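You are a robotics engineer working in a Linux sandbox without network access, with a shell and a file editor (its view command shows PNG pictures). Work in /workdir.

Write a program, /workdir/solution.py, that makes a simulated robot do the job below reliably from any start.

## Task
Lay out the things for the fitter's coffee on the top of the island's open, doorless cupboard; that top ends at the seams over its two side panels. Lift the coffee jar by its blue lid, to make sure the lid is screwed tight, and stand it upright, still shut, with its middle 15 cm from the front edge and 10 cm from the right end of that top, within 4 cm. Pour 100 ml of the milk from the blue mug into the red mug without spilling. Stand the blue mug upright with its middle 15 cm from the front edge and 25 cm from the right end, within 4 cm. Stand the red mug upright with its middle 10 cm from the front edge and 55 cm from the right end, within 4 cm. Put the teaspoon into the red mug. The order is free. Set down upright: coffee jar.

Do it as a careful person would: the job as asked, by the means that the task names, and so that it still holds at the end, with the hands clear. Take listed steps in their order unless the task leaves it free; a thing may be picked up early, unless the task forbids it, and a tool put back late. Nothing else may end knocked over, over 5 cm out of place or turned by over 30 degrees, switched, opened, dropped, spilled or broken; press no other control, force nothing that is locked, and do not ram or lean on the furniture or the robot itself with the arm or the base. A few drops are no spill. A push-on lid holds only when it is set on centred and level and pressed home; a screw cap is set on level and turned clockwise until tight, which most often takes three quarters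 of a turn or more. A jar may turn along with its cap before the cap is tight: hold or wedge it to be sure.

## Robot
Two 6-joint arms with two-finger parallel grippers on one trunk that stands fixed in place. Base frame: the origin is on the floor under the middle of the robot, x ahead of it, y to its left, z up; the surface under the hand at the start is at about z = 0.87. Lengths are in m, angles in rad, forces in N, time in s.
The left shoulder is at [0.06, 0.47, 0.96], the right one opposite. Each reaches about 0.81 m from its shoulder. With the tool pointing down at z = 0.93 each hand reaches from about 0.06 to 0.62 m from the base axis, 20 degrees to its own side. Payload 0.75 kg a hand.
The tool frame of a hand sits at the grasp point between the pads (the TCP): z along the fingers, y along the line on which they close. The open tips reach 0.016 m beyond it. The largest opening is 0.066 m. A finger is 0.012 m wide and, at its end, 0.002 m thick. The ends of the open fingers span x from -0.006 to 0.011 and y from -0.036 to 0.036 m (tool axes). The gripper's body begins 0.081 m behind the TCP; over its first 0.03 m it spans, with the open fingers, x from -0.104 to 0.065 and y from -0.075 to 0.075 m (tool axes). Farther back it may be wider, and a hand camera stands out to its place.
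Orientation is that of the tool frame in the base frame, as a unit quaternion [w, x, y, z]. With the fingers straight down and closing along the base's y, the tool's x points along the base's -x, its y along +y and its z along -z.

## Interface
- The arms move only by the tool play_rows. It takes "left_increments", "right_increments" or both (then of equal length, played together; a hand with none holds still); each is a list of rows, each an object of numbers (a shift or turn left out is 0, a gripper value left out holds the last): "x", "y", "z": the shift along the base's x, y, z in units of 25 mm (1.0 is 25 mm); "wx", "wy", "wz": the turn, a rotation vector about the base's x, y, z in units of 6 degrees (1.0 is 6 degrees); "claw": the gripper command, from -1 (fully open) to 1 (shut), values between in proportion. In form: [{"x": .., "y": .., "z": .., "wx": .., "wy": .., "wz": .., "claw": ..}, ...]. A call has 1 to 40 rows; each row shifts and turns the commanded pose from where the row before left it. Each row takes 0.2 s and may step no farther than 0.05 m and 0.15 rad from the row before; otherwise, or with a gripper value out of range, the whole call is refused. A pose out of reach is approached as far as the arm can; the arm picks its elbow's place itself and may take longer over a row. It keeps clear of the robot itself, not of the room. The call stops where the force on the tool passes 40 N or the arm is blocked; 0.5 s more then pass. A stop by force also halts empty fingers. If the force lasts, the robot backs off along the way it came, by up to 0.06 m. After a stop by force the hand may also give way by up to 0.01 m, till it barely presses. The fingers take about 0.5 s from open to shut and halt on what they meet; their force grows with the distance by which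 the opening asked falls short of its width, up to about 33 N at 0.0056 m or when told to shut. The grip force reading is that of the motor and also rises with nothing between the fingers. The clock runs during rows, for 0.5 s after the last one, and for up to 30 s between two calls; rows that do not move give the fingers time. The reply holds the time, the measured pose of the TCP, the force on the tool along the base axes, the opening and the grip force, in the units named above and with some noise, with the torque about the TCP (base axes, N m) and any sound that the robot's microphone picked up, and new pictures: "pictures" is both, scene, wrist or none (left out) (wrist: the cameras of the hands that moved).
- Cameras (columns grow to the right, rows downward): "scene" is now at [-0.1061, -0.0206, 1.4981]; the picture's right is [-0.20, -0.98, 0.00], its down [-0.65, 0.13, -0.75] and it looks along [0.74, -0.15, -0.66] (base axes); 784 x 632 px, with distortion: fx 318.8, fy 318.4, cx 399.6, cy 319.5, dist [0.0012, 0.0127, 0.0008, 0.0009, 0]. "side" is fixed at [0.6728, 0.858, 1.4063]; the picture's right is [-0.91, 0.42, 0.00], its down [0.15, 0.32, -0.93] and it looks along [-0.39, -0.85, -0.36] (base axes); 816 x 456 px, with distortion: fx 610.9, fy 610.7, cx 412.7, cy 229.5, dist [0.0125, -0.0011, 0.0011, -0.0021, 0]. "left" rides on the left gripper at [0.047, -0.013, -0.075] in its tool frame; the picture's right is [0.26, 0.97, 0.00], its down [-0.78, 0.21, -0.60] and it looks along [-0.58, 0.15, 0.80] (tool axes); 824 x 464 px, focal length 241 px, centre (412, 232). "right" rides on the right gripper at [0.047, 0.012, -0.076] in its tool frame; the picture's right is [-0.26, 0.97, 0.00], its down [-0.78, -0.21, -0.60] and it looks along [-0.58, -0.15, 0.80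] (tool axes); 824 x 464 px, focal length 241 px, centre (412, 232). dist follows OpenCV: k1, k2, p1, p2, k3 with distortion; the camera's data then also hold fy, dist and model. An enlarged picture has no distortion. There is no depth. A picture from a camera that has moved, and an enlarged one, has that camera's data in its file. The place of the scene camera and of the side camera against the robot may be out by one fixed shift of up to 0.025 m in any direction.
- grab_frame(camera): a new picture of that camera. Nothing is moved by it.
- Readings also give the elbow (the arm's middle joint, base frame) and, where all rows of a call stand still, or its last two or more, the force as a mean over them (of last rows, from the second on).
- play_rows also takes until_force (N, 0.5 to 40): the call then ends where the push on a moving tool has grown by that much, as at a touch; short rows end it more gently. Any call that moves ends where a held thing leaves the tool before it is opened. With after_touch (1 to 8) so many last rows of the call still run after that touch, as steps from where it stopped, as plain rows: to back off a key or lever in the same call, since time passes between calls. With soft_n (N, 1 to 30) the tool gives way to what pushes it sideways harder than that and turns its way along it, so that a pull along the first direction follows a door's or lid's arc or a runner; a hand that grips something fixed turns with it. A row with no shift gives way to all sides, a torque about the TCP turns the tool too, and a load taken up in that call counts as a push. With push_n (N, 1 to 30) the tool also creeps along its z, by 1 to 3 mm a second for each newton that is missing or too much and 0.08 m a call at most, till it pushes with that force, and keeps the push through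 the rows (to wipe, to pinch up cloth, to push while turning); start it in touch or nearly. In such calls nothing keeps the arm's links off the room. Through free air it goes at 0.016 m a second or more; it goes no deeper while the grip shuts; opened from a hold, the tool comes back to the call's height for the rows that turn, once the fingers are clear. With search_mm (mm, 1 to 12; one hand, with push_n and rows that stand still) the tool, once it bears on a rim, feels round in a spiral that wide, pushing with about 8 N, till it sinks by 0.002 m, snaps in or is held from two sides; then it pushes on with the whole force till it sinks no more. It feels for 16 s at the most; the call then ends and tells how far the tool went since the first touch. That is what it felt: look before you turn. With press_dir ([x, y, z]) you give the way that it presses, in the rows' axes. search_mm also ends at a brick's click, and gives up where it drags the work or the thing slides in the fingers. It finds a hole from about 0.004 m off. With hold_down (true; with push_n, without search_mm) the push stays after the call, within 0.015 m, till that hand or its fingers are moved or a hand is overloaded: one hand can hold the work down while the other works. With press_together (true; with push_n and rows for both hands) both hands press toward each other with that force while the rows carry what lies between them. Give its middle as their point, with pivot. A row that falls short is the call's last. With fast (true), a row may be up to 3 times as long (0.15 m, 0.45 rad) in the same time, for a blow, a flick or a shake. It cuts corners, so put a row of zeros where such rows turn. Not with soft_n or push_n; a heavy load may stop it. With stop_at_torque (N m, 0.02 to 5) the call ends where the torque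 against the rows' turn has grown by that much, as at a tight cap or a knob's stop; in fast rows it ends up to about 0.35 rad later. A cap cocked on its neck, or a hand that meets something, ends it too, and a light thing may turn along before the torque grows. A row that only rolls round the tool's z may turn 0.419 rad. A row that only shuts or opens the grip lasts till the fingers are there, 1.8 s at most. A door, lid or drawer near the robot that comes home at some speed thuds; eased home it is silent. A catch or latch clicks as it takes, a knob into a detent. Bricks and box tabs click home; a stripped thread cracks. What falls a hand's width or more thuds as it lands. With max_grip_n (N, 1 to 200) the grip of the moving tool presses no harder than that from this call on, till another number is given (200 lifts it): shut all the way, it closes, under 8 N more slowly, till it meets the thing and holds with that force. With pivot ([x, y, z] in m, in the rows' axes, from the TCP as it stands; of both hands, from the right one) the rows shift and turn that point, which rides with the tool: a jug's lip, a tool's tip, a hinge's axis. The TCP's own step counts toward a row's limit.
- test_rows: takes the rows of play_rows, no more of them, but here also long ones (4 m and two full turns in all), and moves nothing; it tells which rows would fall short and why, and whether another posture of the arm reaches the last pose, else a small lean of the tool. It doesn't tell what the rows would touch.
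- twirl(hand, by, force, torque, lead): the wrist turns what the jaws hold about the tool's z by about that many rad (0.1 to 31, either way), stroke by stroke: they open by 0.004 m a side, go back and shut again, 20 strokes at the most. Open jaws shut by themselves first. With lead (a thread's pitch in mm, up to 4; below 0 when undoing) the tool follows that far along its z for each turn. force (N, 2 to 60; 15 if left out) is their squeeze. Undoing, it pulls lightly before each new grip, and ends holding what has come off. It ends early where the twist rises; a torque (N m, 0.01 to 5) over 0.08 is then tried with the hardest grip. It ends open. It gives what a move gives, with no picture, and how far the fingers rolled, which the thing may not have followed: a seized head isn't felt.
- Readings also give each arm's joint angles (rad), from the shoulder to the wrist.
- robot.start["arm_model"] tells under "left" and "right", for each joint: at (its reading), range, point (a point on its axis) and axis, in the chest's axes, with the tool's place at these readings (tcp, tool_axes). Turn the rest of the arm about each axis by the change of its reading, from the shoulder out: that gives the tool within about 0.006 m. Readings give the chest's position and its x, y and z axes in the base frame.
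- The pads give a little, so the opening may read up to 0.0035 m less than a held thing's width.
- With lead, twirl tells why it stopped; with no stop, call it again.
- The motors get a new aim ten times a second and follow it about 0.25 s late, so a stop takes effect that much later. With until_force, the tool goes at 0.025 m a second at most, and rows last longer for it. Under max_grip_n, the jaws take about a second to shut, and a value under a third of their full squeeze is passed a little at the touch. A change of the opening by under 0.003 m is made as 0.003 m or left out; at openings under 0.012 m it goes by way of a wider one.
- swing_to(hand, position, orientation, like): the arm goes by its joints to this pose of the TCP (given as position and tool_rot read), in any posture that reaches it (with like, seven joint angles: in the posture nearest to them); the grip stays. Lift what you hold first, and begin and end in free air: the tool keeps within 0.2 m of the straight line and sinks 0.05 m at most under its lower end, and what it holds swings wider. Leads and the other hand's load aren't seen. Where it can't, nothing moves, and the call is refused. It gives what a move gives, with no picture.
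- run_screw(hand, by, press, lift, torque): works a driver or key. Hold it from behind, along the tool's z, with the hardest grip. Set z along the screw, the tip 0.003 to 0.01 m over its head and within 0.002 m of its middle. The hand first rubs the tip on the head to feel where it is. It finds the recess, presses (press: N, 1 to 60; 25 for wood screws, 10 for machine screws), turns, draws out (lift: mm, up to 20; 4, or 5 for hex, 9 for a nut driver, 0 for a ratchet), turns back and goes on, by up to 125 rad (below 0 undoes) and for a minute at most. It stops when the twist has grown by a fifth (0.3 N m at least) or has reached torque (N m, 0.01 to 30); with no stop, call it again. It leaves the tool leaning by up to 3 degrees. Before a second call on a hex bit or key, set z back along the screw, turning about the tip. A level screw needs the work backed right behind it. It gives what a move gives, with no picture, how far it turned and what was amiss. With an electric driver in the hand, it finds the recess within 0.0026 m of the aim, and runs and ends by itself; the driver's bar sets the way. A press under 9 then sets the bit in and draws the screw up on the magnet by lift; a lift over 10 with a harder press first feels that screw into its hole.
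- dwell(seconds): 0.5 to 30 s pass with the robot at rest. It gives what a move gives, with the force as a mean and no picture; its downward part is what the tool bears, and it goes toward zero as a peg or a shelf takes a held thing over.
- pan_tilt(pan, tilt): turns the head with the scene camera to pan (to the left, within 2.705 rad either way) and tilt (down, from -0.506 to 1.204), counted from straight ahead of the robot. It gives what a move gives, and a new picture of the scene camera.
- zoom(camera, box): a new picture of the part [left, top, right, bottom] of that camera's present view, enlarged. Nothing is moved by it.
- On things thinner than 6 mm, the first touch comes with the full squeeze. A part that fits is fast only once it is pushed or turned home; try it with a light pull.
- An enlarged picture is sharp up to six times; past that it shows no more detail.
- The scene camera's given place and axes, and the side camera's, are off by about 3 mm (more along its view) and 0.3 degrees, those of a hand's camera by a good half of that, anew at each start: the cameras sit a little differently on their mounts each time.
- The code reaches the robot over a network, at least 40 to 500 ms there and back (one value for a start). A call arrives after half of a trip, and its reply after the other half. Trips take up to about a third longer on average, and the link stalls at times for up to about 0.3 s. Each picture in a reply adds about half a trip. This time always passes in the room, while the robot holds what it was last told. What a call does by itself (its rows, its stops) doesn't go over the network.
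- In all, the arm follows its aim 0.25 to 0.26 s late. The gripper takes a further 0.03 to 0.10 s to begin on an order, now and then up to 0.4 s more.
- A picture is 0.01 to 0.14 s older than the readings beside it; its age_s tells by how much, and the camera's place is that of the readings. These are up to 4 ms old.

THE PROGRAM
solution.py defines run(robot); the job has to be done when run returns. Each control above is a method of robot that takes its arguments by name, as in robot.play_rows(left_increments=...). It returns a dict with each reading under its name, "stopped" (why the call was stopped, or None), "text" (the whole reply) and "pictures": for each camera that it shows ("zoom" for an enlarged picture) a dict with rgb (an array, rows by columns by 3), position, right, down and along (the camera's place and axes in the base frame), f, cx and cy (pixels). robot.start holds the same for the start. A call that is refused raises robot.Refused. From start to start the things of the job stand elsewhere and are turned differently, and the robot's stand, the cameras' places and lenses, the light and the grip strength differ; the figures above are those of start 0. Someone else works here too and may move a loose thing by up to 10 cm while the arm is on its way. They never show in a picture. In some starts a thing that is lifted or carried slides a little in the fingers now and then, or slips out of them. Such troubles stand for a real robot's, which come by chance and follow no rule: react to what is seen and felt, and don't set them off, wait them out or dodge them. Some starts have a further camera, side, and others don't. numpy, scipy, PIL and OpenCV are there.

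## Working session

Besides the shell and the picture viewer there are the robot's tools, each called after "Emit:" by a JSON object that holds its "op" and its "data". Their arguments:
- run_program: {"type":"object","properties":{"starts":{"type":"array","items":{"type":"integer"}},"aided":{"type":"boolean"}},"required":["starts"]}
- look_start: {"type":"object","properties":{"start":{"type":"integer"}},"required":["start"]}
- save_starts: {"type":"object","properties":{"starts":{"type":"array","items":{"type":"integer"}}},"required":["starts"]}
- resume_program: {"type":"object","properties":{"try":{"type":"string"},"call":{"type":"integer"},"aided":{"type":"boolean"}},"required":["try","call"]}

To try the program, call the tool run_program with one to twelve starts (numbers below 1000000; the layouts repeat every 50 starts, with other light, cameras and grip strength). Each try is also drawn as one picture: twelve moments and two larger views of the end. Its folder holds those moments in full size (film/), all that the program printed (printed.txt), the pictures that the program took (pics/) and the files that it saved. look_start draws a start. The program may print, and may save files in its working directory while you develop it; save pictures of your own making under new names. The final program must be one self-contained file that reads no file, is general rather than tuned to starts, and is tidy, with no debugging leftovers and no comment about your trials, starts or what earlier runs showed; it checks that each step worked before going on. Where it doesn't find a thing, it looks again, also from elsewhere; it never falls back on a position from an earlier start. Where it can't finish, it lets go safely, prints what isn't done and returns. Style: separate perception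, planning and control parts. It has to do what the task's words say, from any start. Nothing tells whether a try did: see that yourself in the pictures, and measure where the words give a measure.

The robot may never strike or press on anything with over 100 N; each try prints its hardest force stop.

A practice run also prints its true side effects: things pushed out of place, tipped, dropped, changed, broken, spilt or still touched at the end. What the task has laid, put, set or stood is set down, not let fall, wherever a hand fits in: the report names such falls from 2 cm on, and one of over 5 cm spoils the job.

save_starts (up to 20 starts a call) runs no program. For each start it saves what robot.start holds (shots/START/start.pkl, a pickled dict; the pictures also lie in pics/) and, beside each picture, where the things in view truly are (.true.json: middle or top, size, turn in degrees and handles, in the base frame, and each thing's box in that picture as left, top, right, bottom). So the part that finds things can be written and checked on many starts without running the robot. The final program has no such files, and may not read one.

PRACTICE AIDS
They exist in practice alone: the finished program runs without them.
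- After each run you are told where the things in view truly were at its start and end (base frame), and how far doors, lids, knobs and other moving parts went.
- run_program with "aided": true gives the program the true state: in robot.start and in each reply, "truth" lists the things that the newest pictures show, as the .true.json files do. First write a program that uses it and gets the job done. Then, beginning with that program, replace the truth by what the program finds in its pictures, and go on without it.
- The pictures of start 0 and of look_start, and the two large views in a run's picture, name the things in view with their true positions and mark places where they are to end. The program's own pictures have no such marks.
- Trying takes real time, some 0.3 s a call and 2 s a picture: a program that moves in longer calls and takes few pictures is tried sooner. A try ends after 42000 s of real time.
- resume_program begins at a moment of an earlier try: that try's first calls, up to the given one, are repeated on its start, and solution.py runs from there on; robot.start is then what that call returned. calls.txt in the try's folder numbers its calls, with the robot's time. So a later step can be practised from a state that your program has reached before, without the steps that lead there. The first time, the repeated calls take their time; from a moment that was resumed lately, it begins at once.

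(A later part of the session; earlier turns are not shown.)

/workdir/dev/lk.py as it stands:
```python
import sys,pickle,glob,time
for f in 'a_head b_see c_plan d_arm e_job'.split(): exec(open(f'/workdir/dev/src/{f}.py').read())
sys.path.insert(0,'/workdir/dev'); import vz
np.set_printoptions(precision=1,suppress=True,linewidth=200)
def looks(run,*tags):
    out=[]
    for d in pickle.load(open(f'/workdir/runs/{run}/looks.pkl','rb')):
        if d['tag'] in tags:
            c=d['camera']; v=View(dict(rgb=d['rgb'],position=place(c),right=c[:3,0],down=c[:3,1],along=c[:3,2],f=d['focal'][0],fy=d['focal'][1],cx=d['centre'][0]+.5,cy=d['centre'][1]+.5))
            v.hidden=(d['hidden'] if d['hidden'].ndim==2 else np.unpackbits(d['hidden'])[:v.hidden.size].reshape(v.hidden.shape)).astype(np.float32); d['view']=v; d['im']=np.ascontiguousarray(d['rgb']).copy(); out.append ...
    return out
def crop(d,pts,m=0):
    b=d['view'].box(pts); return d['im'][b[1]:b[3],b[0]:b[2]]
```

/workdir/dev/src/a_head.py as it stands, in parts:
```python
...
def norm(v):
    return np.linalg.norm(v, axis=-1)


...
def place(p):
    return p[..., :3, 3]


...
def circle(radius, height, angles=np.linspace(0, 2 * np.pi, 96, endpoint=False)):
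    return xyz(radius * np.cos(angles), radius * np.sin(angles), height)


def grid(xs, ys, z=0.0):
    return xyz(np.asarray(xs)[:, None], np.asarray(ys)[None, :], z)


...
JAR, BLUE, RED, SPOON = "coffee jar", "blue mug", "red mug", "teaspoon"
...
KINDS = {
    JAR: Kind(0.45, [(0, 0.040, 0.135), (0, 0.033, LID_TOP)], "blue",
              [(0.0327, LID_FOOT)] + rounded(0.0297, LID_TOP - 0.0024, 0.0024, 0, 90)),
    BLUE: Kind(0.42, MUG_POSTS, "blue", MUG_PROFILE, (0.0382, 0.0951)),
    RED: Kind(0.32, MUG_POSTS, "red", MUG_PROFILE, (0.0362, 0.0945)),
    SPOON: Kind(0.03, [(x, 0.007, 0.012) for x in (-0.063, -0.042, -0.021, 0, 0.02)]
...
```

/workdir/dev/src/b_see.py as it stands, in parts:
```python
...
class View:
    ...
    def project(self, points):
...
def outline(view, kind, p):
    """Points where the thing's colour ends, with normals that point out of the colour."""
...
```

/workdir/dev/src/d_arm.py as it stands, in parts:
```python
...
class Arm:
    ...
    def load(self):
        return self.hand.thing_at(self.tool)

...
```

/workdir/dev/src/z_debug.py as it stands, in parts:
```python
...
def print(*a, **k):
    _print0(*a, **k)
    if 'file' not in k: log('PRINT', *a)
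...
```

```bash
cd /workdir; grep -v -E "lid in tool|sight coffee|level|  force" runs/022_start2/log.txt | cut -c1-200 | sed 's/the readings are from.*//' | awk 'NR<=14 || NR>45' | head -170
```

```text
[4 t11] top [ 280. -404.  870.] 0.0 dz 8.5
[5 t11] survey coffee[221 138]0 blue[158 539]180 red[128 393]-85 teaspoon[ 75 280]176
[5 t11] PLAN right coffee jar Put lean 9 az 15 end [150. 100.]
[22 t33]  shut w 64.5 shift [1.3 0.  0.6]
[23 t34] PRINT While lifting the jar and standing it in its place: the coffee jar is not in the fingers.
[23 t34] RECOVER [(None, False, 0.066), ('coffee jar', True, 0.0548)] fit 1.00
[24 t36] STOPPED stopped in row 1 (right hand): the held thing left the tool; the commanded pose  [[0.268, 0.508, 1.159], [0.491, -0.264, 1.06]]
[24 t36] PRINT While freeing the right arm: the right arm stopped: stopped in row 1 (right hand): the held thing left the tool; the commanded pose is now the measured one.
[29 t45] survey blue[158 539]180 red[128 393]-85 teaspoon[ 75 280]176 coffee[224 141]-0
[29 t45] PLAN right coffee jar Put lean 9 az 0 end [150. 100.]
[45 t63]  shut w 63.8 shift [0.5 0.  0.3]
[47 t65]  hold 0.98 w 63.8 moved [ 0.9 -0.1 -0.4] [ 0.7 -0.2 -0.1]
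[49 t68]  hold 0.96 w 63.8 moved [-0.1 -0.1 -0. ] [-0.2  0.2  0. ]
[52 t71]  hold 0.95 w 63.8 moved [0. 0. 0.] [ 0.  -0.1 -0. ]
[131 t204]  hold 0.82 w 4.4 moved [ 1.3 -1.  -1. ] [-1.9  0.3 -0.3]
[133 t204]  locate True 0.63 off [-16.4   2.8   3.6] slant [-2.  -1.1 -0.1] tilt 41.4
[136 t208]  locate True 0.62 off [-16.5   3.5   2.9] slant [-2.  -1.2 -0.1] tilt 43.4
[136 t208]   path z [113 115 117 122 126 131 137 137 137] tilt [45 50 56 62 68 73 79 79 79]
[138 t214]  FULL want 79.6 read 80.1 seen 79.9 q 0.65 d [-5.4 -1.1  2.1] [80, 0]
[138 t214]   path z [132 119 113 117] tilt [74 59 44 34]
[139 t217]   path z [132 138 126 119 113 109 104 100  94  88  52] tilt [34 33 32 30 28 26 22 19 15 12  6]
[141 t225]  hold 0.80 w 4.2 moved [ 0.1 -0.1 -0.1] [-0.2  0.3 -0. ]
[143 t225]  locate True 0.56 off [-21.8   3.    0.1] slant [-1.  -0.5 -0.1] tilt 1.1
[148 t231]  touch exp 3.4 went 2.8 calls 4
[153 t242] survey teaspoon[ 75 280]176 coffee[148 102]-0 red[110 548]155 blue[154 410]-30
[156 t250]  sight blue 0.94 off [-23.   -0.1   2.2] slant [-0.9 -0.3 -0.1] head -35
[160 t261]  sight red 0.92 off [-23.5  -1.2   0.7] slant [-1.3  0.1 -0.1] head 155
[161 t265] GAUGE all 132.01986258393592 blue 27.419409495668816 red 104.6004530882671
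[162 t265] survey teaspoon[ 75 280]176 coffee[148 102]-0 red[110 548]155 blue[154 410]-30
[162 t265] PLAN right teaspoon Dip lean 0 az 180 end [45. 74.]
[165 t273]  sight teaspoon 0.75 off [-13.4  -4.3  -0.1] slant [-1.2  2.7 -0. ] head -180
[168 t278] PRINT While putting the spoon into the red mug: the teaspoon is not where it was seen.
[168 t278] RECOVER [(None, False, 0.066), ('teaspoon', False, 0.033)] fit 0.00
[173 t288] survey teaspoon[ 74 191]171 coffee[148 102]-0 red[110 548]155 blue[154 410]-30
[173 t288] PLAN right coffee jar Put lean 9 az 105 end [225.  70.]
[188 t308]  shut w 63.1 shift [0.3 0.8 0.4]
[190 t310]  hold 1.00 w 63.1 moved [-1.9  0.2  0.9] [ 0.7 -0.2 -0.1]
[192 t312]  hold 1.00 w 63.1 moved [-0.1  0.1 -0.1] [ 0.3  0.3 -0. ]
[194 t312]  locate True 0.78 off [-20.6   4.3   2. ] slant [ 0.5  1.1 -0. ] tilt 0.7
[199 t319]  touch exp 8.5 went 9.4 calls 4
[204 t327] survey teaspoon[ 74 191]171 red[110 548]155 blue[154 410]-30 coffee[217  70]0
[204 t327] PLAN right teaspoon Dip lean 0 az 180 end [45. 74.]
[207 t334]  sight teaspoon 0.76 off [-14.2  -7.6   1. ] slant [ 0.5  1.1 -0. ] head 176
[211 t340]  sight teaspoon 0.68 off [-10.4  -7.7   1. ] slant [ 0.5  1.1 -0. ] head 176
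[217 t346]  touch exp 10.9 went 11.8 calls 4
[218 t348]  shut w 7.9 shift [ 0.  -0.2  0.1]
[219 t349]  hold 0.68 w 7.9 moved [0. 0. 0.] [0. 0. 0.]
[219 t349]   path z [ 38  98 116 121 134 156 184 216 250 231] tilt [ 0  0  7 20 32 43 55 66 76 76]
[220 t352] STOPPED stopped in row 5 (right hand): the held thing left the tool; the commanded pose  [[0.266, 0.507, 1.161], [0.391, -0.225, 0.988]]
[220 t352] PRINT While putting the spoon into the red mug: the teaspoon slipped out of the fingers.
[220 t352] RECOVER [(None, False, 0.066), ('teaspoon', True, 0.0)] fit 0.68
[225 t362] survey red[110 548]155 blue[154 410]-30 coffee[217  70]0 teaspoon[ 81 184]169
[225 t362] PLAN right teaspoon Put lean 15 az 180 end [ 72. 170.]
[228 t372]  sight teaspoon 0.80 off [-14.4  -9.8   1. ] slant [ 0.5  1.1 -0. ] head 173
[232 t378]   move right [-2.5 -1.  -1.9] [-1.4 -1.2 -3.3] [ 0.5 -1.5 -2.3] [ 0.9 -0.9 -0.7]
[233 t378]  sight teaspoon 0.73 off [-13.3  -8.2   1. ] slant [ 0.5  1.1 -0. ] head 173
[239 t385]  touch exp 11.0 went 11.5 calls 4
[240 t386]  shut w 1.8 shift [1.9 0.9 5.4]
[241 t388] STOPPED stopped in row 5 (right hand): the held thing left the tool; the commanded pose  [[0.266, 0.507, 1.161], [0.394, -0.232, 0.911]]
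[241 t388] PRINT While putting the spoon into the red mug: the teaspoon slipped out of the fingers.
[241 t388] RECOVER [(None, False, 0.066), ('teaspoon', True, 0.0)] fit 0.73
[246 t399] survey red[110 548]155 blue[154 410]-30 coffee[217  70]0 teaspoon[ 88 199]156
[246 t399] PLAN right teaspoon Dip lean 0 az 180 end [45. 74.]
[249 t406]  sight teaspoon 0.73 off [-19.1  -6.6   1. ] slant [ 0.5  1.1 -0. ] head 161
[251 t409]  sight teaspoon 0.71 off [-16.4  -5.7   1. ] slant [ 0.5  1.1 -0. ] head 161
[257 t416]  touch exp 9.8 went 10.7 calls 4
[258 t418]  shut w 8.1 shift [1.6 1.3 0. ]
[259 t419]  hold 0.71 w 8.1 moved [0. 0. 0.] [0. 0. 0.]
[259 t419]   path z [ 35  87 140 151 149 155 167 185 207 231] tilt [ 1  1  1  8 19 31 42 53 64 73]
[260 t426]  hold 0.71 w 8.1 moved [0. 0. 0.] [0. 0. 0.]
[262 t426] PRINT While putting the spoon into the red mug: the red mug is not where it was seen.
[262 t426] RECOVER [(None, False, 0.066), ('teaspoon', True, 0.0081)] fit 0.12
[263 t426]   path z [213 204 173 147 125 106  90  65  20] tilt [73 66 55 43 31 20  8  0  0]
[264 t433]  locate False 0.43 off [-16.4  -5.7   1. ] slant [ 0.5  1.1 -0. ] tilt 0.8
[269 t438]  touch exp 9.3 went 9.8 calls 4
[274 t448] survey red[110 548]155 blue[154 410]-30 coffee[217  70]0 teaspoon[ 59 287]72
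[277 t454]  sight red 0.92 off [-24.2  -1.1   0.9] slant [-1.3  0.  -0.1] head 155
[278 t458]  standing 170 0.40
[278 t458]  standing 250 0.20
[278 t458] PLAN right teaspoon Dip lean 15 az 180 end [45. 81.]
[281 t463]  sight teaspoon 0.77 off [-21.8  -5.2   1. ] slant [ 0.5  1.1 -0. ] head 80
[283 t467]  sight teaspoon 0.74 off [-22.   -4.5   1. ] slant [ 0.5  1.1 -0. ] head 80
[289 t474]  touch exp 10.9 went 11.2 calls 4
[290 t475]  shut w 8.1 shift [0.2 0.1 0.2]
[291 t477]  hold 0.74 w 8.1 moved [0. 0. 0.] [0. 0. 0.]
[291 t477]   path z [ 38  85 106 126 147 171 200 234] tilt [ 0  5 19 34 48 62 74 84]
[292 t480] STOPPED stopped in row 8 (right hand): the held thing left the tool; the commanded pose  [[0.267, 0.507, 1.159], [0.336, -0.136, 0.984]]
[292 t480] PRINT While putting the spoon into the red mug: the teaspoon slipped out of the fingers.
[292 t480] RECOVER [(None, False, 0.066), ('teaspoon', True, 0.0)] fit 0.74
[297 t489] survey red[110 548]155 blue[154 410]-30 coffee[217  70]0 teaspoon[ 62 275]81
[300 t495]  sight red 0.90 off [-23.7  -1.4   0.5] slant [-1.4  0.1 -0.1] head 155
[301 t500]  standing 170 0.40
[301 t500]  standing 250 0.20
[301 t500] PLAN right teaspoon Dip lean 15 az 180 end [45. 81.]
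[304 t505]  sight teaspoon 0.75 off [-22.5  -4.9   1. ] slant [ 0.5  1.1 -0. ] head 90
[306 t508]  sight teaspoon 0.69 off [-21.7  -3.6   1. ] slant [ 0.5  1.1 -0. ] head 90
[313 t516]  touch exp 11.8 went 12.1 calls 4
[314 t518]  shut w 7.9 shift [0.2 0.  0.1]
[315 t519]  hold 0.69 w 7.9 moved [0. 0. 0.] [0. 0. 0.]
[315 t519]   path z [ 38  98 124 134 144 156 173 195] tilt [ 0  0 10 25 39 53 66 77]
[316 t521] STOPPED stopped in row 5 (right hand): the held thing left the tool; the commanded pose  [[0.268, 0.507, 1.157], [0.321, -0.184, 1.005]]
[316 t521] PRINT While putting the spoon into the red mug: the teaspoon slipped out of the fingers.
[316 t521] RECOVER [(None, False, 0.066), ('teaspoon', True, 0.0)] fit 0.69
[321 t530] survey red[110 548]155 blue[154 410]-30 coffee[217  70]0 teaspoon[ 74 228]88
[324 t536]  sight red 0.89 off [-23.9  -1.    0.8] slant [-1.5 -0.  -0.1] head 155
[325 t541]  standing 170 0.40
[325 t541]  standing 250 0.20
[325 t541] PLAN right teaspoon Dip lean 15 az 180 end [45. 81.]
[328 t545]  sight teaspoon 0.74 off [-23.2  -4.2   1. ] slant [ 0.5  1.1 -0. ] head 82
[331 t550]  sight teaspoon 0.64 off [-23.9  -5.1   1. ] slant [ 0.5  1.1 -0. ] head 84
[337 t557]  touch exp 11.6 went 12.0 calls 4
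[338 t558]  shut w 6.4 shift [-0.2  0.4  0.3]
[339 t560]  hold 0.64 w 6.4 moved [0. 0. 0.] [0. 0. 0.]
[339 t560]   path z [ 35  85 122 131 140 150 162 177 196] tilt [ 0  0  5 18 31 44 56 67 77]
[340 t566]  hold 0.64 w 6.8 moved [0. 0. 0.] [0. 0. 0.]
[341 t566] MOVED red[110 548]155 blue[156 441]-75 coffee[217  70]0
[342 t568]  hold 0.59 w 6.8 moved [0. 0. 0.] [0. 0. 0.]
[344 t568] PRINT While putting the spoon into the red mug: the red mug is not where it was seen.
[344 t568] RECOVER [(None, False, 0.066), ('teaspoon', True, 0.0068)] fit 0.13
[345 t568]   path z [216 207 176 150 129 110  92  65  20] tilt [83 79 68 54 40 25 10  0  0]
[346 t577]  locate False 0.62 off [-23.9  -5.1   1. ] slant [ 0.5  1.1 -0. ] tilt 1.4
[351 t582]  touch exp 9.2 went 9.0 calls 4
[356 t592] survey red[110 548]155 blue[156 441]-75 coffee[217  70]0 teaspoon[ 56 382]82
[359 t598]  sight red 0.89 off [-24.1  -1.3   1.1] slant [-1.5 -0.1 -0.1] head 155
[360 t603]  standing 175 0.40
[360 t603]  standing 250 0.20
[360 t603] PLAN right teaspoon Dip lean 15 az 180 end [45. 81.]
[363 t608]  sight teaspoon 0.72 off [-22.4 -11.3   1. ] slant [ 0.5  1.1 -0. ] head 77
[365 t612]  sight teaspoon 0.57 off [-24.  -14.1   1. ] slant [ 0.5  1.1 -0. ] head 78
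[371 t619]  touch exp 10.2 went 9.6 calls 4
[372 t620]  shut w 6.4 shift [1.  0.6 0. ]
[373 t622]  hold 0.57 w 6.4 moved [0. 0. 0.] [0. 0. 0.]
[373 t622]   path z [ 38  84 103 121 139 159 183 211 219] tilt [ 0  4 17 30 43 55 67 77 81]
[374 t628]  hold 0.57 w 6.4 moved [0. 0. 0.] [0. 0. 0.]
[376 t628] PRINT While putting the spoon into the red mug: the red mug is not where it was seen.
[376 t628] RECOVER [(None, False, 0.066), ('teaspoon', True, 0.0064)] fit 0.10
[377 t628]   path z [220 212 182 158 137 118  99  80  35] tilt [81 76 65 53 40 27 13  0  0]
[378 t635]  locate False 0.65 off [-24.  -14.1   1. ] slant [ 0.5  1.1 -0. ] tilt 0.7
[383 t640]  touch exp 8.4 went 8.2 calls 4
[388 t650] survey red[110 548]155 blue[156 441]-75 coffee[217  70]0 teaspoon[ 57 375]85
[388 t650] PLAN right blue mug Put lean 20 az -103 end [150.  259.5]
[391 t658]  sight blue 1.00 off [-20.7   1.1  -0.6] slant [ 0.4 -0.8 -0. ] head -75
[395 t663]  sight blue 1.00 off [-16.9   2.1   1.1] slant [ 0.7  0.1 -0. ] head -75
[398 t668]  shut w 7.0 shift [-0.2 -0.2 -0.2]
[400 t669]  hold 0.84 w 5.1 moved [-1.4 -1.4 -1.3] [1.  6.  0.4]
[400 t669] PRINT While standing the blue mug in its place: there is no clear way for the blue mug.
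[400 t669] RECOVER [(None, False, 0.066), ('blue mug', True, 0.0051)] fit 0.84
[402 t669]  locate True 0.55 off [-15.9   1.9   1.2] slant [-0.9  1.4  0.2] tilt 8.6
[406 t676]  touch exp 12.8 went 10.4 calls 3
[409 t681]   move right [-1.  -2.2 28.6]
[410 t682] SOUND ['right hand out of reach, approached as far as the arm can: row 1 (row 1: joint 3 at its end (1 is at the shoulder); short by 0.014 m and 0.07 rad)']
[421 t702] STOPPED stopped in row 2 (right hand): the force on the tool passed its limit at 40 N (t [[0.27, 0.507, 1.161], [0.376, 0.026, 1.018]]
[421 t702] SOUND ['right hand out of reach, approached as far as the arm can: row 1 (row 1: joint 3 at its end (1 is at the shoulder); short by 0.006 m and 0.07 rad)']
[421 t702] PRINT Giving up: the right arm stopped: stopped in row 2 (right hand): the force on the tool passed its limit at 40 N (
[421 t702] RECOVER [(None, False, 0.066), (None, False, 0.066)] fit 0.52
[422 t703] STOPPED stopped in row 2 (right hand): the force on the tool passed its limit at 40 N (t [[0.27, 0.506, 1.161], [0.376, 0.026, 1.016]]
[422 t703] PRINT While freeing the right arm: the right arm stopped: stopped in row 2 (right hand): the force on the tool passed its limit at 40 N (
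[423 t704] STOPPED stopped in row 2 (right hand): the force on the tool passed its limit at 40 N (t [[0.27, 0.506, 1.161], [0.375, 0.025, 1.01]]
[423 t704] PRINT While freeing the right arm: the right arm stopped: stopped in row 2 (right hand): the force on the tool passed its limit at 40 N (
[424 t705] STOPPED stopped in row 2 (right hand): the force on the tool passed its limit at 40 N (t [[0.27, 0.506, 1.161], [0.373, 0.021, 1.006]]
[424 t705] PRINT While freeing the right arm: the right arm stopped: stopped in row 2 (right hand): the force on the tool passed its limit at 40 N (
[424 t705] PRINT Not done: lifting the jar and standing it in its place; putting the spoon into the red mug; standing the blue mug in its place.
```

```bash
cd /workdir; awk '/teaspoon (Dip|Put)/{p=1} p{print}' runs/022_start14/log.txt | cut -c1-170 | head -42; echo ===17; awk '/teaspoon (Dip|Put)/{p=1} p{print}' runs/022_start17/log.txt | grep -E "PLAN|MOVED|survey|sight red" | cut -c1-170; for s in 0 9 10 14; do grep -E "shut|hold .* moved" runs/022_start$s/log.txt | awk '/shut/{printf "%s ", $5} END{print ""}';  grep -E "sight red" runs/022_start$s/log.txt | awk '{printf "%s ", $5} END{print ""}'; done; python3 - <<'EOF'
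exec(open('/workdir/dev/lk.py').read())
for r in ('022_start2','022_start17'):
    print(r,[(d['tag'],d['n']) for d in pickle.load(open(f'/workdir/runs/{r}/looks.pkl','rb'))])
EOF
ls runs/022_start2/pics | wc -l
```

```text
[132 t216] PLAN left teaspoon Dip lean 15 az 180 end [ 0. 74.]
[135 t225]  sight teaspoon 0.72 off [11.3 -0.6  2.4] slant [-1.5 -0.4  1.2] head -72
[139 t230] PRINT While putting the spoon into the red mug: the teaspoon is not where it was seen.
[139 t230] RECOVER [('teaspoon', False, 0.0325), (None, False, 0.066)] fit 0.00
[144 t241] survey teaspoon[ 37 199]-71 coffee[155  97]0 red[103 543]90 blue[179 430]85
[144 t241] PLAN left teaspoon Dip lean 30 az 180 end [345.  74.]
[147 t251]  sight teaspoon 0.72 off [9.2 4.5 2.4] slant [-1.5 -0.4  1.2] head -73
[149 t255]  sight teaspoon 0.61 off [ 9.1 11.4  2.4] slant [-1.5 -0.4  1.2] head -72
[154 t261]  touch exp 10.9 went 6.5 calls 3
[155 t262]  shut w 1.2 shift [ 0.6 -1.8  6.6]
[155 t262] PRINT While putting the spoon into the red mug: the fingers missed the teaspoon.
[155 t262] RECOVER [('teaspoon', False, 0.0012), (None, False, 0.066)] fit 0.61
[160 t274] survey teaspoon[ 50 207]-72 coffee[155  97]0 red[103 543]90 blue[179 430]85
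[160 t274] PLAN left teaspoon Dip lean 15 az 180 end [15. 74.]
[163 t283]  sight teaspoon 0.68 off [11.   3.2  2.4] slant [-1.5 -0.4  1.2] head -72
[165 t286]  sight teaspoon 0.65 off [11.1  6.7  2.4] slant [-1.5 -0.4  1.2] head -72
[170 t292]  touch exp 11.9 went 9.6 calls 3
[171 t294]  shut w 1.4 shift [ 1.  -1.1  6. ]
[171 t294] PRINT While putting the spoon into the red mug: the fingers missed the teaspoon.
[171 t294] RECOVER [('teaspoon', False, 0.0014), (None, False, 0.066)] fit 0.65
[176 t305] survey teaspoon[ 40 202]-72 coffee[155  97]0 red[103 543]90 blue[179 430]85
[176 t305] PLAN left teaspoon Dip lean 30 az 180 end [345.  74.]
[179 t314]  sight teaspoon 0.71 off [9.6 5.4 2.4] slant [-1.5 -0.4  1.2] head -73
[182 t318]  sight teaspoon 0.63 off [ 8.9 11.2  2.4] slant [-1.5 -0.4  1.2] head -72
[187 t324]  touch exp 9.7 went 5.6 calls 3
[188 t325]  shut w 7.9 shift [0.4 0.2 0.1]
[189 t327]  hold 0.63 w 7.8 moved [0. 0. 0.] [0. 0. 0.]
[189 t327]   path z [ 22  54  82 106 127 147 166 186 201] tilt [ 0 12 24 36 47 57 65 71 74]
[190 t332]  hold 0.63 w 7.8 moved [0. 0. 0.] [0. 0. 0.]
[192 t332]  sight red 0.36 off [ 7.9 -6.4  2. ] slant [-1.5 -0.4  1.2] head 90
[192 t332]   spoon believed [ 365.8  201.3 1076. ] 73 red [350.7 187.3 870. ] ([0.385, 0.197, 1.062], 164.0, 82) [([0.442, 0.093, 0.917], 86.0, 0), ([0.365, 0.205, 0.917]
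[195 t335]  sight red 0.56 off [ 7.5 -5.8  1.2] slant [-1.3 -0.4  1.2] head 90
[195 t335]   spoon believed [ 366.1  181.3 1074.9] 74 red [350.7 187.3 870. ] ([0.385, 0.177, 1.06], 165.0, 84) [([0.442, 0.093, 0.917], 86.0, 0), ([0.365, 0.205, 0.917],
[197 t337]   path z [193 171 149 126 104  82] tilt [74 74 74 74 74 74]
[198 t341]  hold 0.56 w 7.8 moved [0. 0. 0.] [0. 0. 0.]
[205 t357]  sight red 0.83 off [12.4 -3.7  2.5] slant [-1.5 -0.5  1.2] head 90
[206 t361]  standing 325 0.80
[206 t361]  standing 325 1.00
[207 t361] survey coffee[155  97]0 red[103 543]90 blue[179 430]85 teaspoon[103 543]-25
[207 t361] PLAN right blue mug Put lean 35 az -138 end [141.8 245.2]
[210 t369]  sight blue 0.90 off [4.6 5.9 1.7] slant [-2.5 -3.5  0. ] head 85
[213 t372]   move right [-0.4  4.  -5.1] [-1.9  2.5 -8.1] [ 0.1 -0.1 -1.2]
===17
[121 t210] PLAN right teaspoon Dip lean 0 az 180 end [45. 81.]
[141 t242]  sight red 0.77 off [ 1.2 -9.5 -0.7] slant [-1.  -0.4  0. ] head 40
[145 t247]  sight red 0.73 off [-0.8 -9.3 -0.3] slant [-0.6 -1.3  0. ] head 40
[156 t272]  sight red 0.84 off [ 7.4 -6.2  1.5] slant [ 1.6  1.3 -0.1] head 45
[158 t277] survey coffee[148  99]-0 red[ 83 549]40 blue[140 454]-40 teaspoon[ 83 549]45
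[158 t277] PLAN right blue mug Put lean 35 az -155 end [147.5 259.2]
[160 t284] MOVED coffee[ 64 446]-0 red[ 83 549]40 blue[140 454]-40 teaspoon[ 83 549]45
[162 t292] survey coffee[148  99]0 red[ 83 549]40 blue[140 454]-40 teaspoon[ 83 549]45
[162 t292] PLAN right blue mug Put lean 35 az -155 end [147.5 259.2]
[164 t299] MOVED coffee[ 64 446]-0 red[ 83 549]40 blue[140 454]-40 teaspoon[ 83 549]45
[166 t306] survey coffee[149  99]-0 red[ 83 549]40 blue[140 454]-40 teaspoon[ 83 549]45
[166 t306] PLAN right blue mug Put lean 35 az -155 end [147.5 259.2]
[168 t314] MOVED coffee[ 64 446]0 red[ 83 549]40 blue[140 454]-40 teaspoon[ 83 549]45
[170 t321] survey coffee[149  99]0 red[ 83 549]40 blue[140 454]-40 teaspoon[ 83 549]45
[170 t321] PLAN right blue mug Put lean 35 az -155 end [147.5 259.2]
[199 t367] survey coffee[148  99]-0 red[ 83 549]40 teaspoon[ 83 549]45 blue[148 260]-75
64.3 7.0 5.0 4.0 7.7 8.0 3.7 
0.86 0.81 0.88 0.45 0.52 0.83 
64.7 5.9 3.5 8.2 5.9 
0.88 0.83 0.78 0.61 0.62 0.78 
63.4 5.1 8.9 5.1 7.6 6.3 
0.87 0.95 0.84 0.39 0.58 0.78 
64.6 5.1 5.0 5.0 1.2 1.4 7.9 8.3 
0.85 0.83 0.85 0.36 0.56 0.83 
022_start2 [('trouble', 23), ('level', 119), ('level', 119), ('level', 157), ('level', 157), ('level', 161), ('level', 161), ('spoon', 165), ('trouble', 168), ('spoon', 207), ('spoon', 211), ('trouble', 220), ('spoon', 228), ('spoon', 233), ('trouble', 241), ('spoon', 249), ('spoon', 251), ('trouble', 262), ('standing', 278), ('standing', 278), ('spoon', 281), ('spoon', 283), ('trouble', 292), ('standing', 301), ('standing', 301), ('spoon', 304), ('spoon', 306), ('trouble', 316), ('standing', 325), ('standing', 325)]
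022_start17 [('level', 73), ('level', 73), ('level', 116), ('level', 116), ('level', 120), ('level', 120), ('spoon', 124), ('spoon', 128), ('dip', 141), ('dip', 145), ('standing', 157), ('standing', 157), ('glance', 160), ('trouble', 160), ('glance', 164), ('trouble', 164), ('glance', 168), ('trouble', 168)]
282
```

```bash
cd /workdir; python3 - <<'EOF'
exec(open('/workdir/dev/lk.py').read())
L = [d for d in looks('022_start2','trouble') if d['n']==262]+looks('022_start14','dip')[:1]+looks('022_start10','dip')[:1]+looks('022_start0','dip')[:1]
ims=[]
for d in L:
    im=d['im']; v=d['view']; im[v.hidden>0.5]//=2
    pts,_=outline(v,KINDS[RED],d['p'])
    for u in v.project(pts): cv2.circle(im,tuple(int(x) for x in u),2,(0,255,0),-1)
    ims.append(im); print(im.shape, place(v.camera)*1e3, place(d['p'])*1e3)
vz.grid(ims,2,'v.png',400)
EOF
```

```text
(464, 824, 3) [ 366.5  105.1 1187.8] [406.7 150.5 871. ]
(464, 824, 3) [ 359.4  198.  1217.5] [349.7 169.5 869.6]
(464, 824, 3) [ 366.3   66.9 1193.1] [406.1  88.3 855.5]
(464, 824, 3) [ 341.3   50.7 1184.8] [366.   78.3 864.4]
```

View /workdir/v.png

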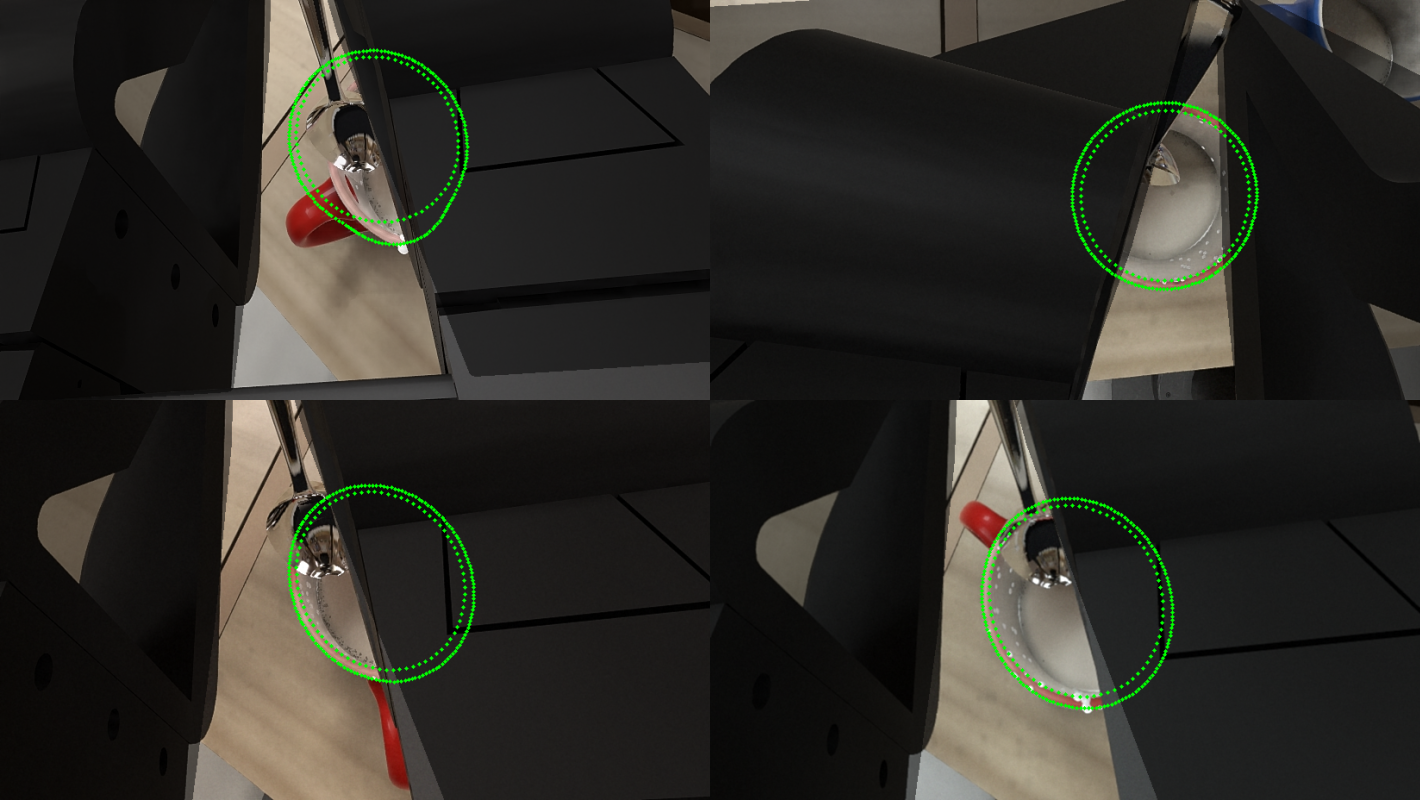

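```bash
cd /workdir; cat > solution.py <<'EOF'
import numpy as np
def run(robot):
    s = robot.start
    def show(tag, r): print(tag, np.round(r['right_position'],4), np.round(r['right_force'],1), np.round(r['right_joint angles'],3), r.get('stopped'))
    show('start', s)
    p = np.array(s['right_position']); d = np.array([0.06,-0.47,0])-p*(1,1,0); d/=np.linalg.norm(d)
    try:
        r = robot.swing_to(hand='right', position=list(map(float,p+0.06*d+(0,0,0.05))), orientation=list(map(float,s['right_tool_rot']))); show('swing', r); print(r['text'][:300])
    except robot.Refused as e: print('refused', e)
EOF
```

```text
(no output)
```

Emit:
{"op": "resume_program", "data": {"try": "022_start2", "call": 421, "aided": true}}

```text
start 2: the program ran to its end; ended at 704 s after 1 calls; force stops 2, the hardest at 40 N; side effects: none; picture: runs/023_start2/film.png
truly, at the start (base frame, m): coffee jar middle [0.484, -0.261, 0.951], turned -163.0 degrees; island open cupboard top top [0.4, -0.075, 0.87], turned -90.0 degrees; mug middle [0.402, 0.14, 0.917], turned 180.0 degrees; mug middle [0.392, -0.024, 0.917], turned -84.0 degrees; teaspoon middle [0.339, -0.12, 0.877], turned 175.0 degrees; lid middle [0.484, -0.261, 1.023], turned -163.0 degrees
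truly, at the end (base frame, m): coffee jar middle [0.48, -0.329, 0.951], turned -158.0 degrees; island open cupboard top top [0.4, -0.075, 0.87], turned -90.0 degrees; mug middle [0.422, 0.038, 0.917], turned -74.0 degrees; mug middle [0.356, 0.157, 0.917], turned 153.0 degrees; teaspoon middle [0.321, -0.024, 0.878], turned 76.0 degrees; lid middle [0.48, -0.329, 1.023], turned -158.0 degrees; tool battery middle [0.536, 0.448, 0.908], turned -86.0 degrees; battery two release catch middle [0.542, 0.391, 0.908], turned to -0.0 degrees (shut 0.0, open 12.0); last cleat screw middle [0.57, 0.64, 0.926], slid to 0.0 (shut 0.0, open 0.018)
truly, parts that move: battery two release catch turns from 0 (shut) to 12 (open) degrees: -0 at the start, -0 to -0 on the way, -0 at the end; cordless drill chuck turns from 0 (shut) to 360 (open) degrees: -0 at the start, -0 to -0 on the way, -0 at the end; cordless drill trigger slides from 0 (shut) to 9 (open) mm: -0 at the start, -0 to -0 on the way, -0 at the end; last cleat screw slides from 0 (shut) to 18 (open) mm: 0 at the start, 0 to 0 on the way, 0 at the end
start [0.3764 0.0263 1.0188] [15.6 20.9 13.6] [0.958 0.977 0.    0.129 0.136 1.84  2.58 ] stopped in row 2 (right hand): the force on the tool passed its limit at 40 N (the readings are from after the stop); the commanded pose is now the measured one
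swing [0.3666 0.0117 1.0165] [ 7.5  9.4 10.4] [0.96  0.976 0.    0.131 0.136 1.929 2.587] stopped (right hand): the force on the tool passed its limit at 40 N (the readings are from after the stop); the commanded pose is now the measured one
clock: 703.5
left_position: [0.2702, 0.506, 1.1606]
left_tool_rot: [0.001, -0.001, 1.0, 0.001]
left_force: [-1.8, 0.6, -1.6]
left_moment: [-0.07, 0.11, -0.03]
left_grip_width: 0.066
left_finger_force: 0.0
left_joint angles: [-0.169, -0.422, 0.0, 1.646, -0.002, 1.918, -0.168]
left_elbow: [-0.008, 0.4
```

```bash
cd /workdir; cat > solution.py <<'EOF'
import numpy as np
def run(robot):
    s = robot.start
    def show(tag, r): print(tag, np.round(r['right_position'],4), np.round(r['right_force'],1), np.round(r['right_joint angles'],3), str(r.get('stopped'))[:40])
    show('start', s)
    p = np.array(s['right_position']); d = np.array([0.06,-0.47,0])-p*(1,1,0); d/=np.linalg.norm(d)
    for size, fast in ((0.048, False), (0.048, False), (0.09, True)):
        v = (d*0.9+(0,0,0.43))*size/0.025
        r = robot.play_rows(right_increments=[dict(x=float(v[0]), y=float(v[1]), z=float(v[2]))], fast=fast); show(f'{size} {fast}', r)
        if not r['stopped'] and r['right_joint angles'][3] > 0.7: break
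EOF
```

```text
(no output)
```

Emit:
{"op": "resume_program", "data": {"try": "022_start2", "call": 421, "aided": true}}

```text
start 2: the program ran to its end; ended at 707 s after 3 calls; force stops 4, the hardest at 40 N; side effects: none; picture: runs/024_start2/film.png
truly, at the start (base frame, m): coffee jar middle [0.484, -0.261, 0.951], turned -163.0 degrees; island open cupboard top top [0.4, -0.075, 0.87], turned -90.0 degrees; mug middle [0.402, 0.14, 0.917], turned 180.0 degrees; mug middle [0.392, -0.024, 0.917], turned -84.0 degrees; teaspoon middle [0.339, -0.12, 0.877], turned 175.0 degrees; lid middle [0.484, -0.261, 1.023], turned -163.0 degrees
truly, at the end (base frame, m): coffee jar middle [0.48, -0.329, 0.951], turned -158.0 degrees; island open cupboard top top [0.4, -0.075, 0.87], turned -90.0 degrees; mug middle [0.422, 0.038, 0.917], turned -74.0 degrees; mug middle [0.356, 0.157, 0.917], turned 153.0 degrees; teaspoon middle [0.321, -0.024, 0.878], turned 76.0 degrees; lid middle [0.48, -0.329, 1.023], turned -158.0 degrees; tool battery middle [0.536, 0.448, 0.908], turned -86.0 degrees; battery two release catch middle [0.542, 0.391, 0.908], turned to -0.0 degrees (shut 0.0, open 12.0); last cleat screw middle [0.57, 0.64, 0.926], slid to 0.0 (shut 0.0, open 0.018)
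truly, parts that move: battery two release catch turns from 0 (shut) to 12 (open) degrees: -0 at the start, -0 to -0 on the way, -0 at the end; last cleat screw slides from 0 (shut) to 18 (open) mm: 0 at the start, 0 to 0 on the way, 0 at the end
start [0.3764 0.0263 1.0188] [15.6 20.9 13.6] [0.958 0.977 0.    0.129 0.136 1.84  2.58 ] stopped in row 2 (right hand): the force
0.048 False [0.3725 0.0205 1.0034] [-3.9 -6.8 -8.3] [0.96  0.997 0.    0.136 0.136 1.878 2.583] stopped in row 1 (right hand): the force
0.048 False [0.3674 0.0126 0.9964] [-1.6 -1.6 -1.4] [0.96  1.007 0.    0.136 0.136 1.929 2.585] stopped in row 1 (right hand): the force
0.09 True [0.3611 0.0029 0.9871] [6.9 9.9 9.1] [0.96  1.021 0.    0.14  0.136 1.986 2.59 ] stopped in row 1 (right hand): the force
```

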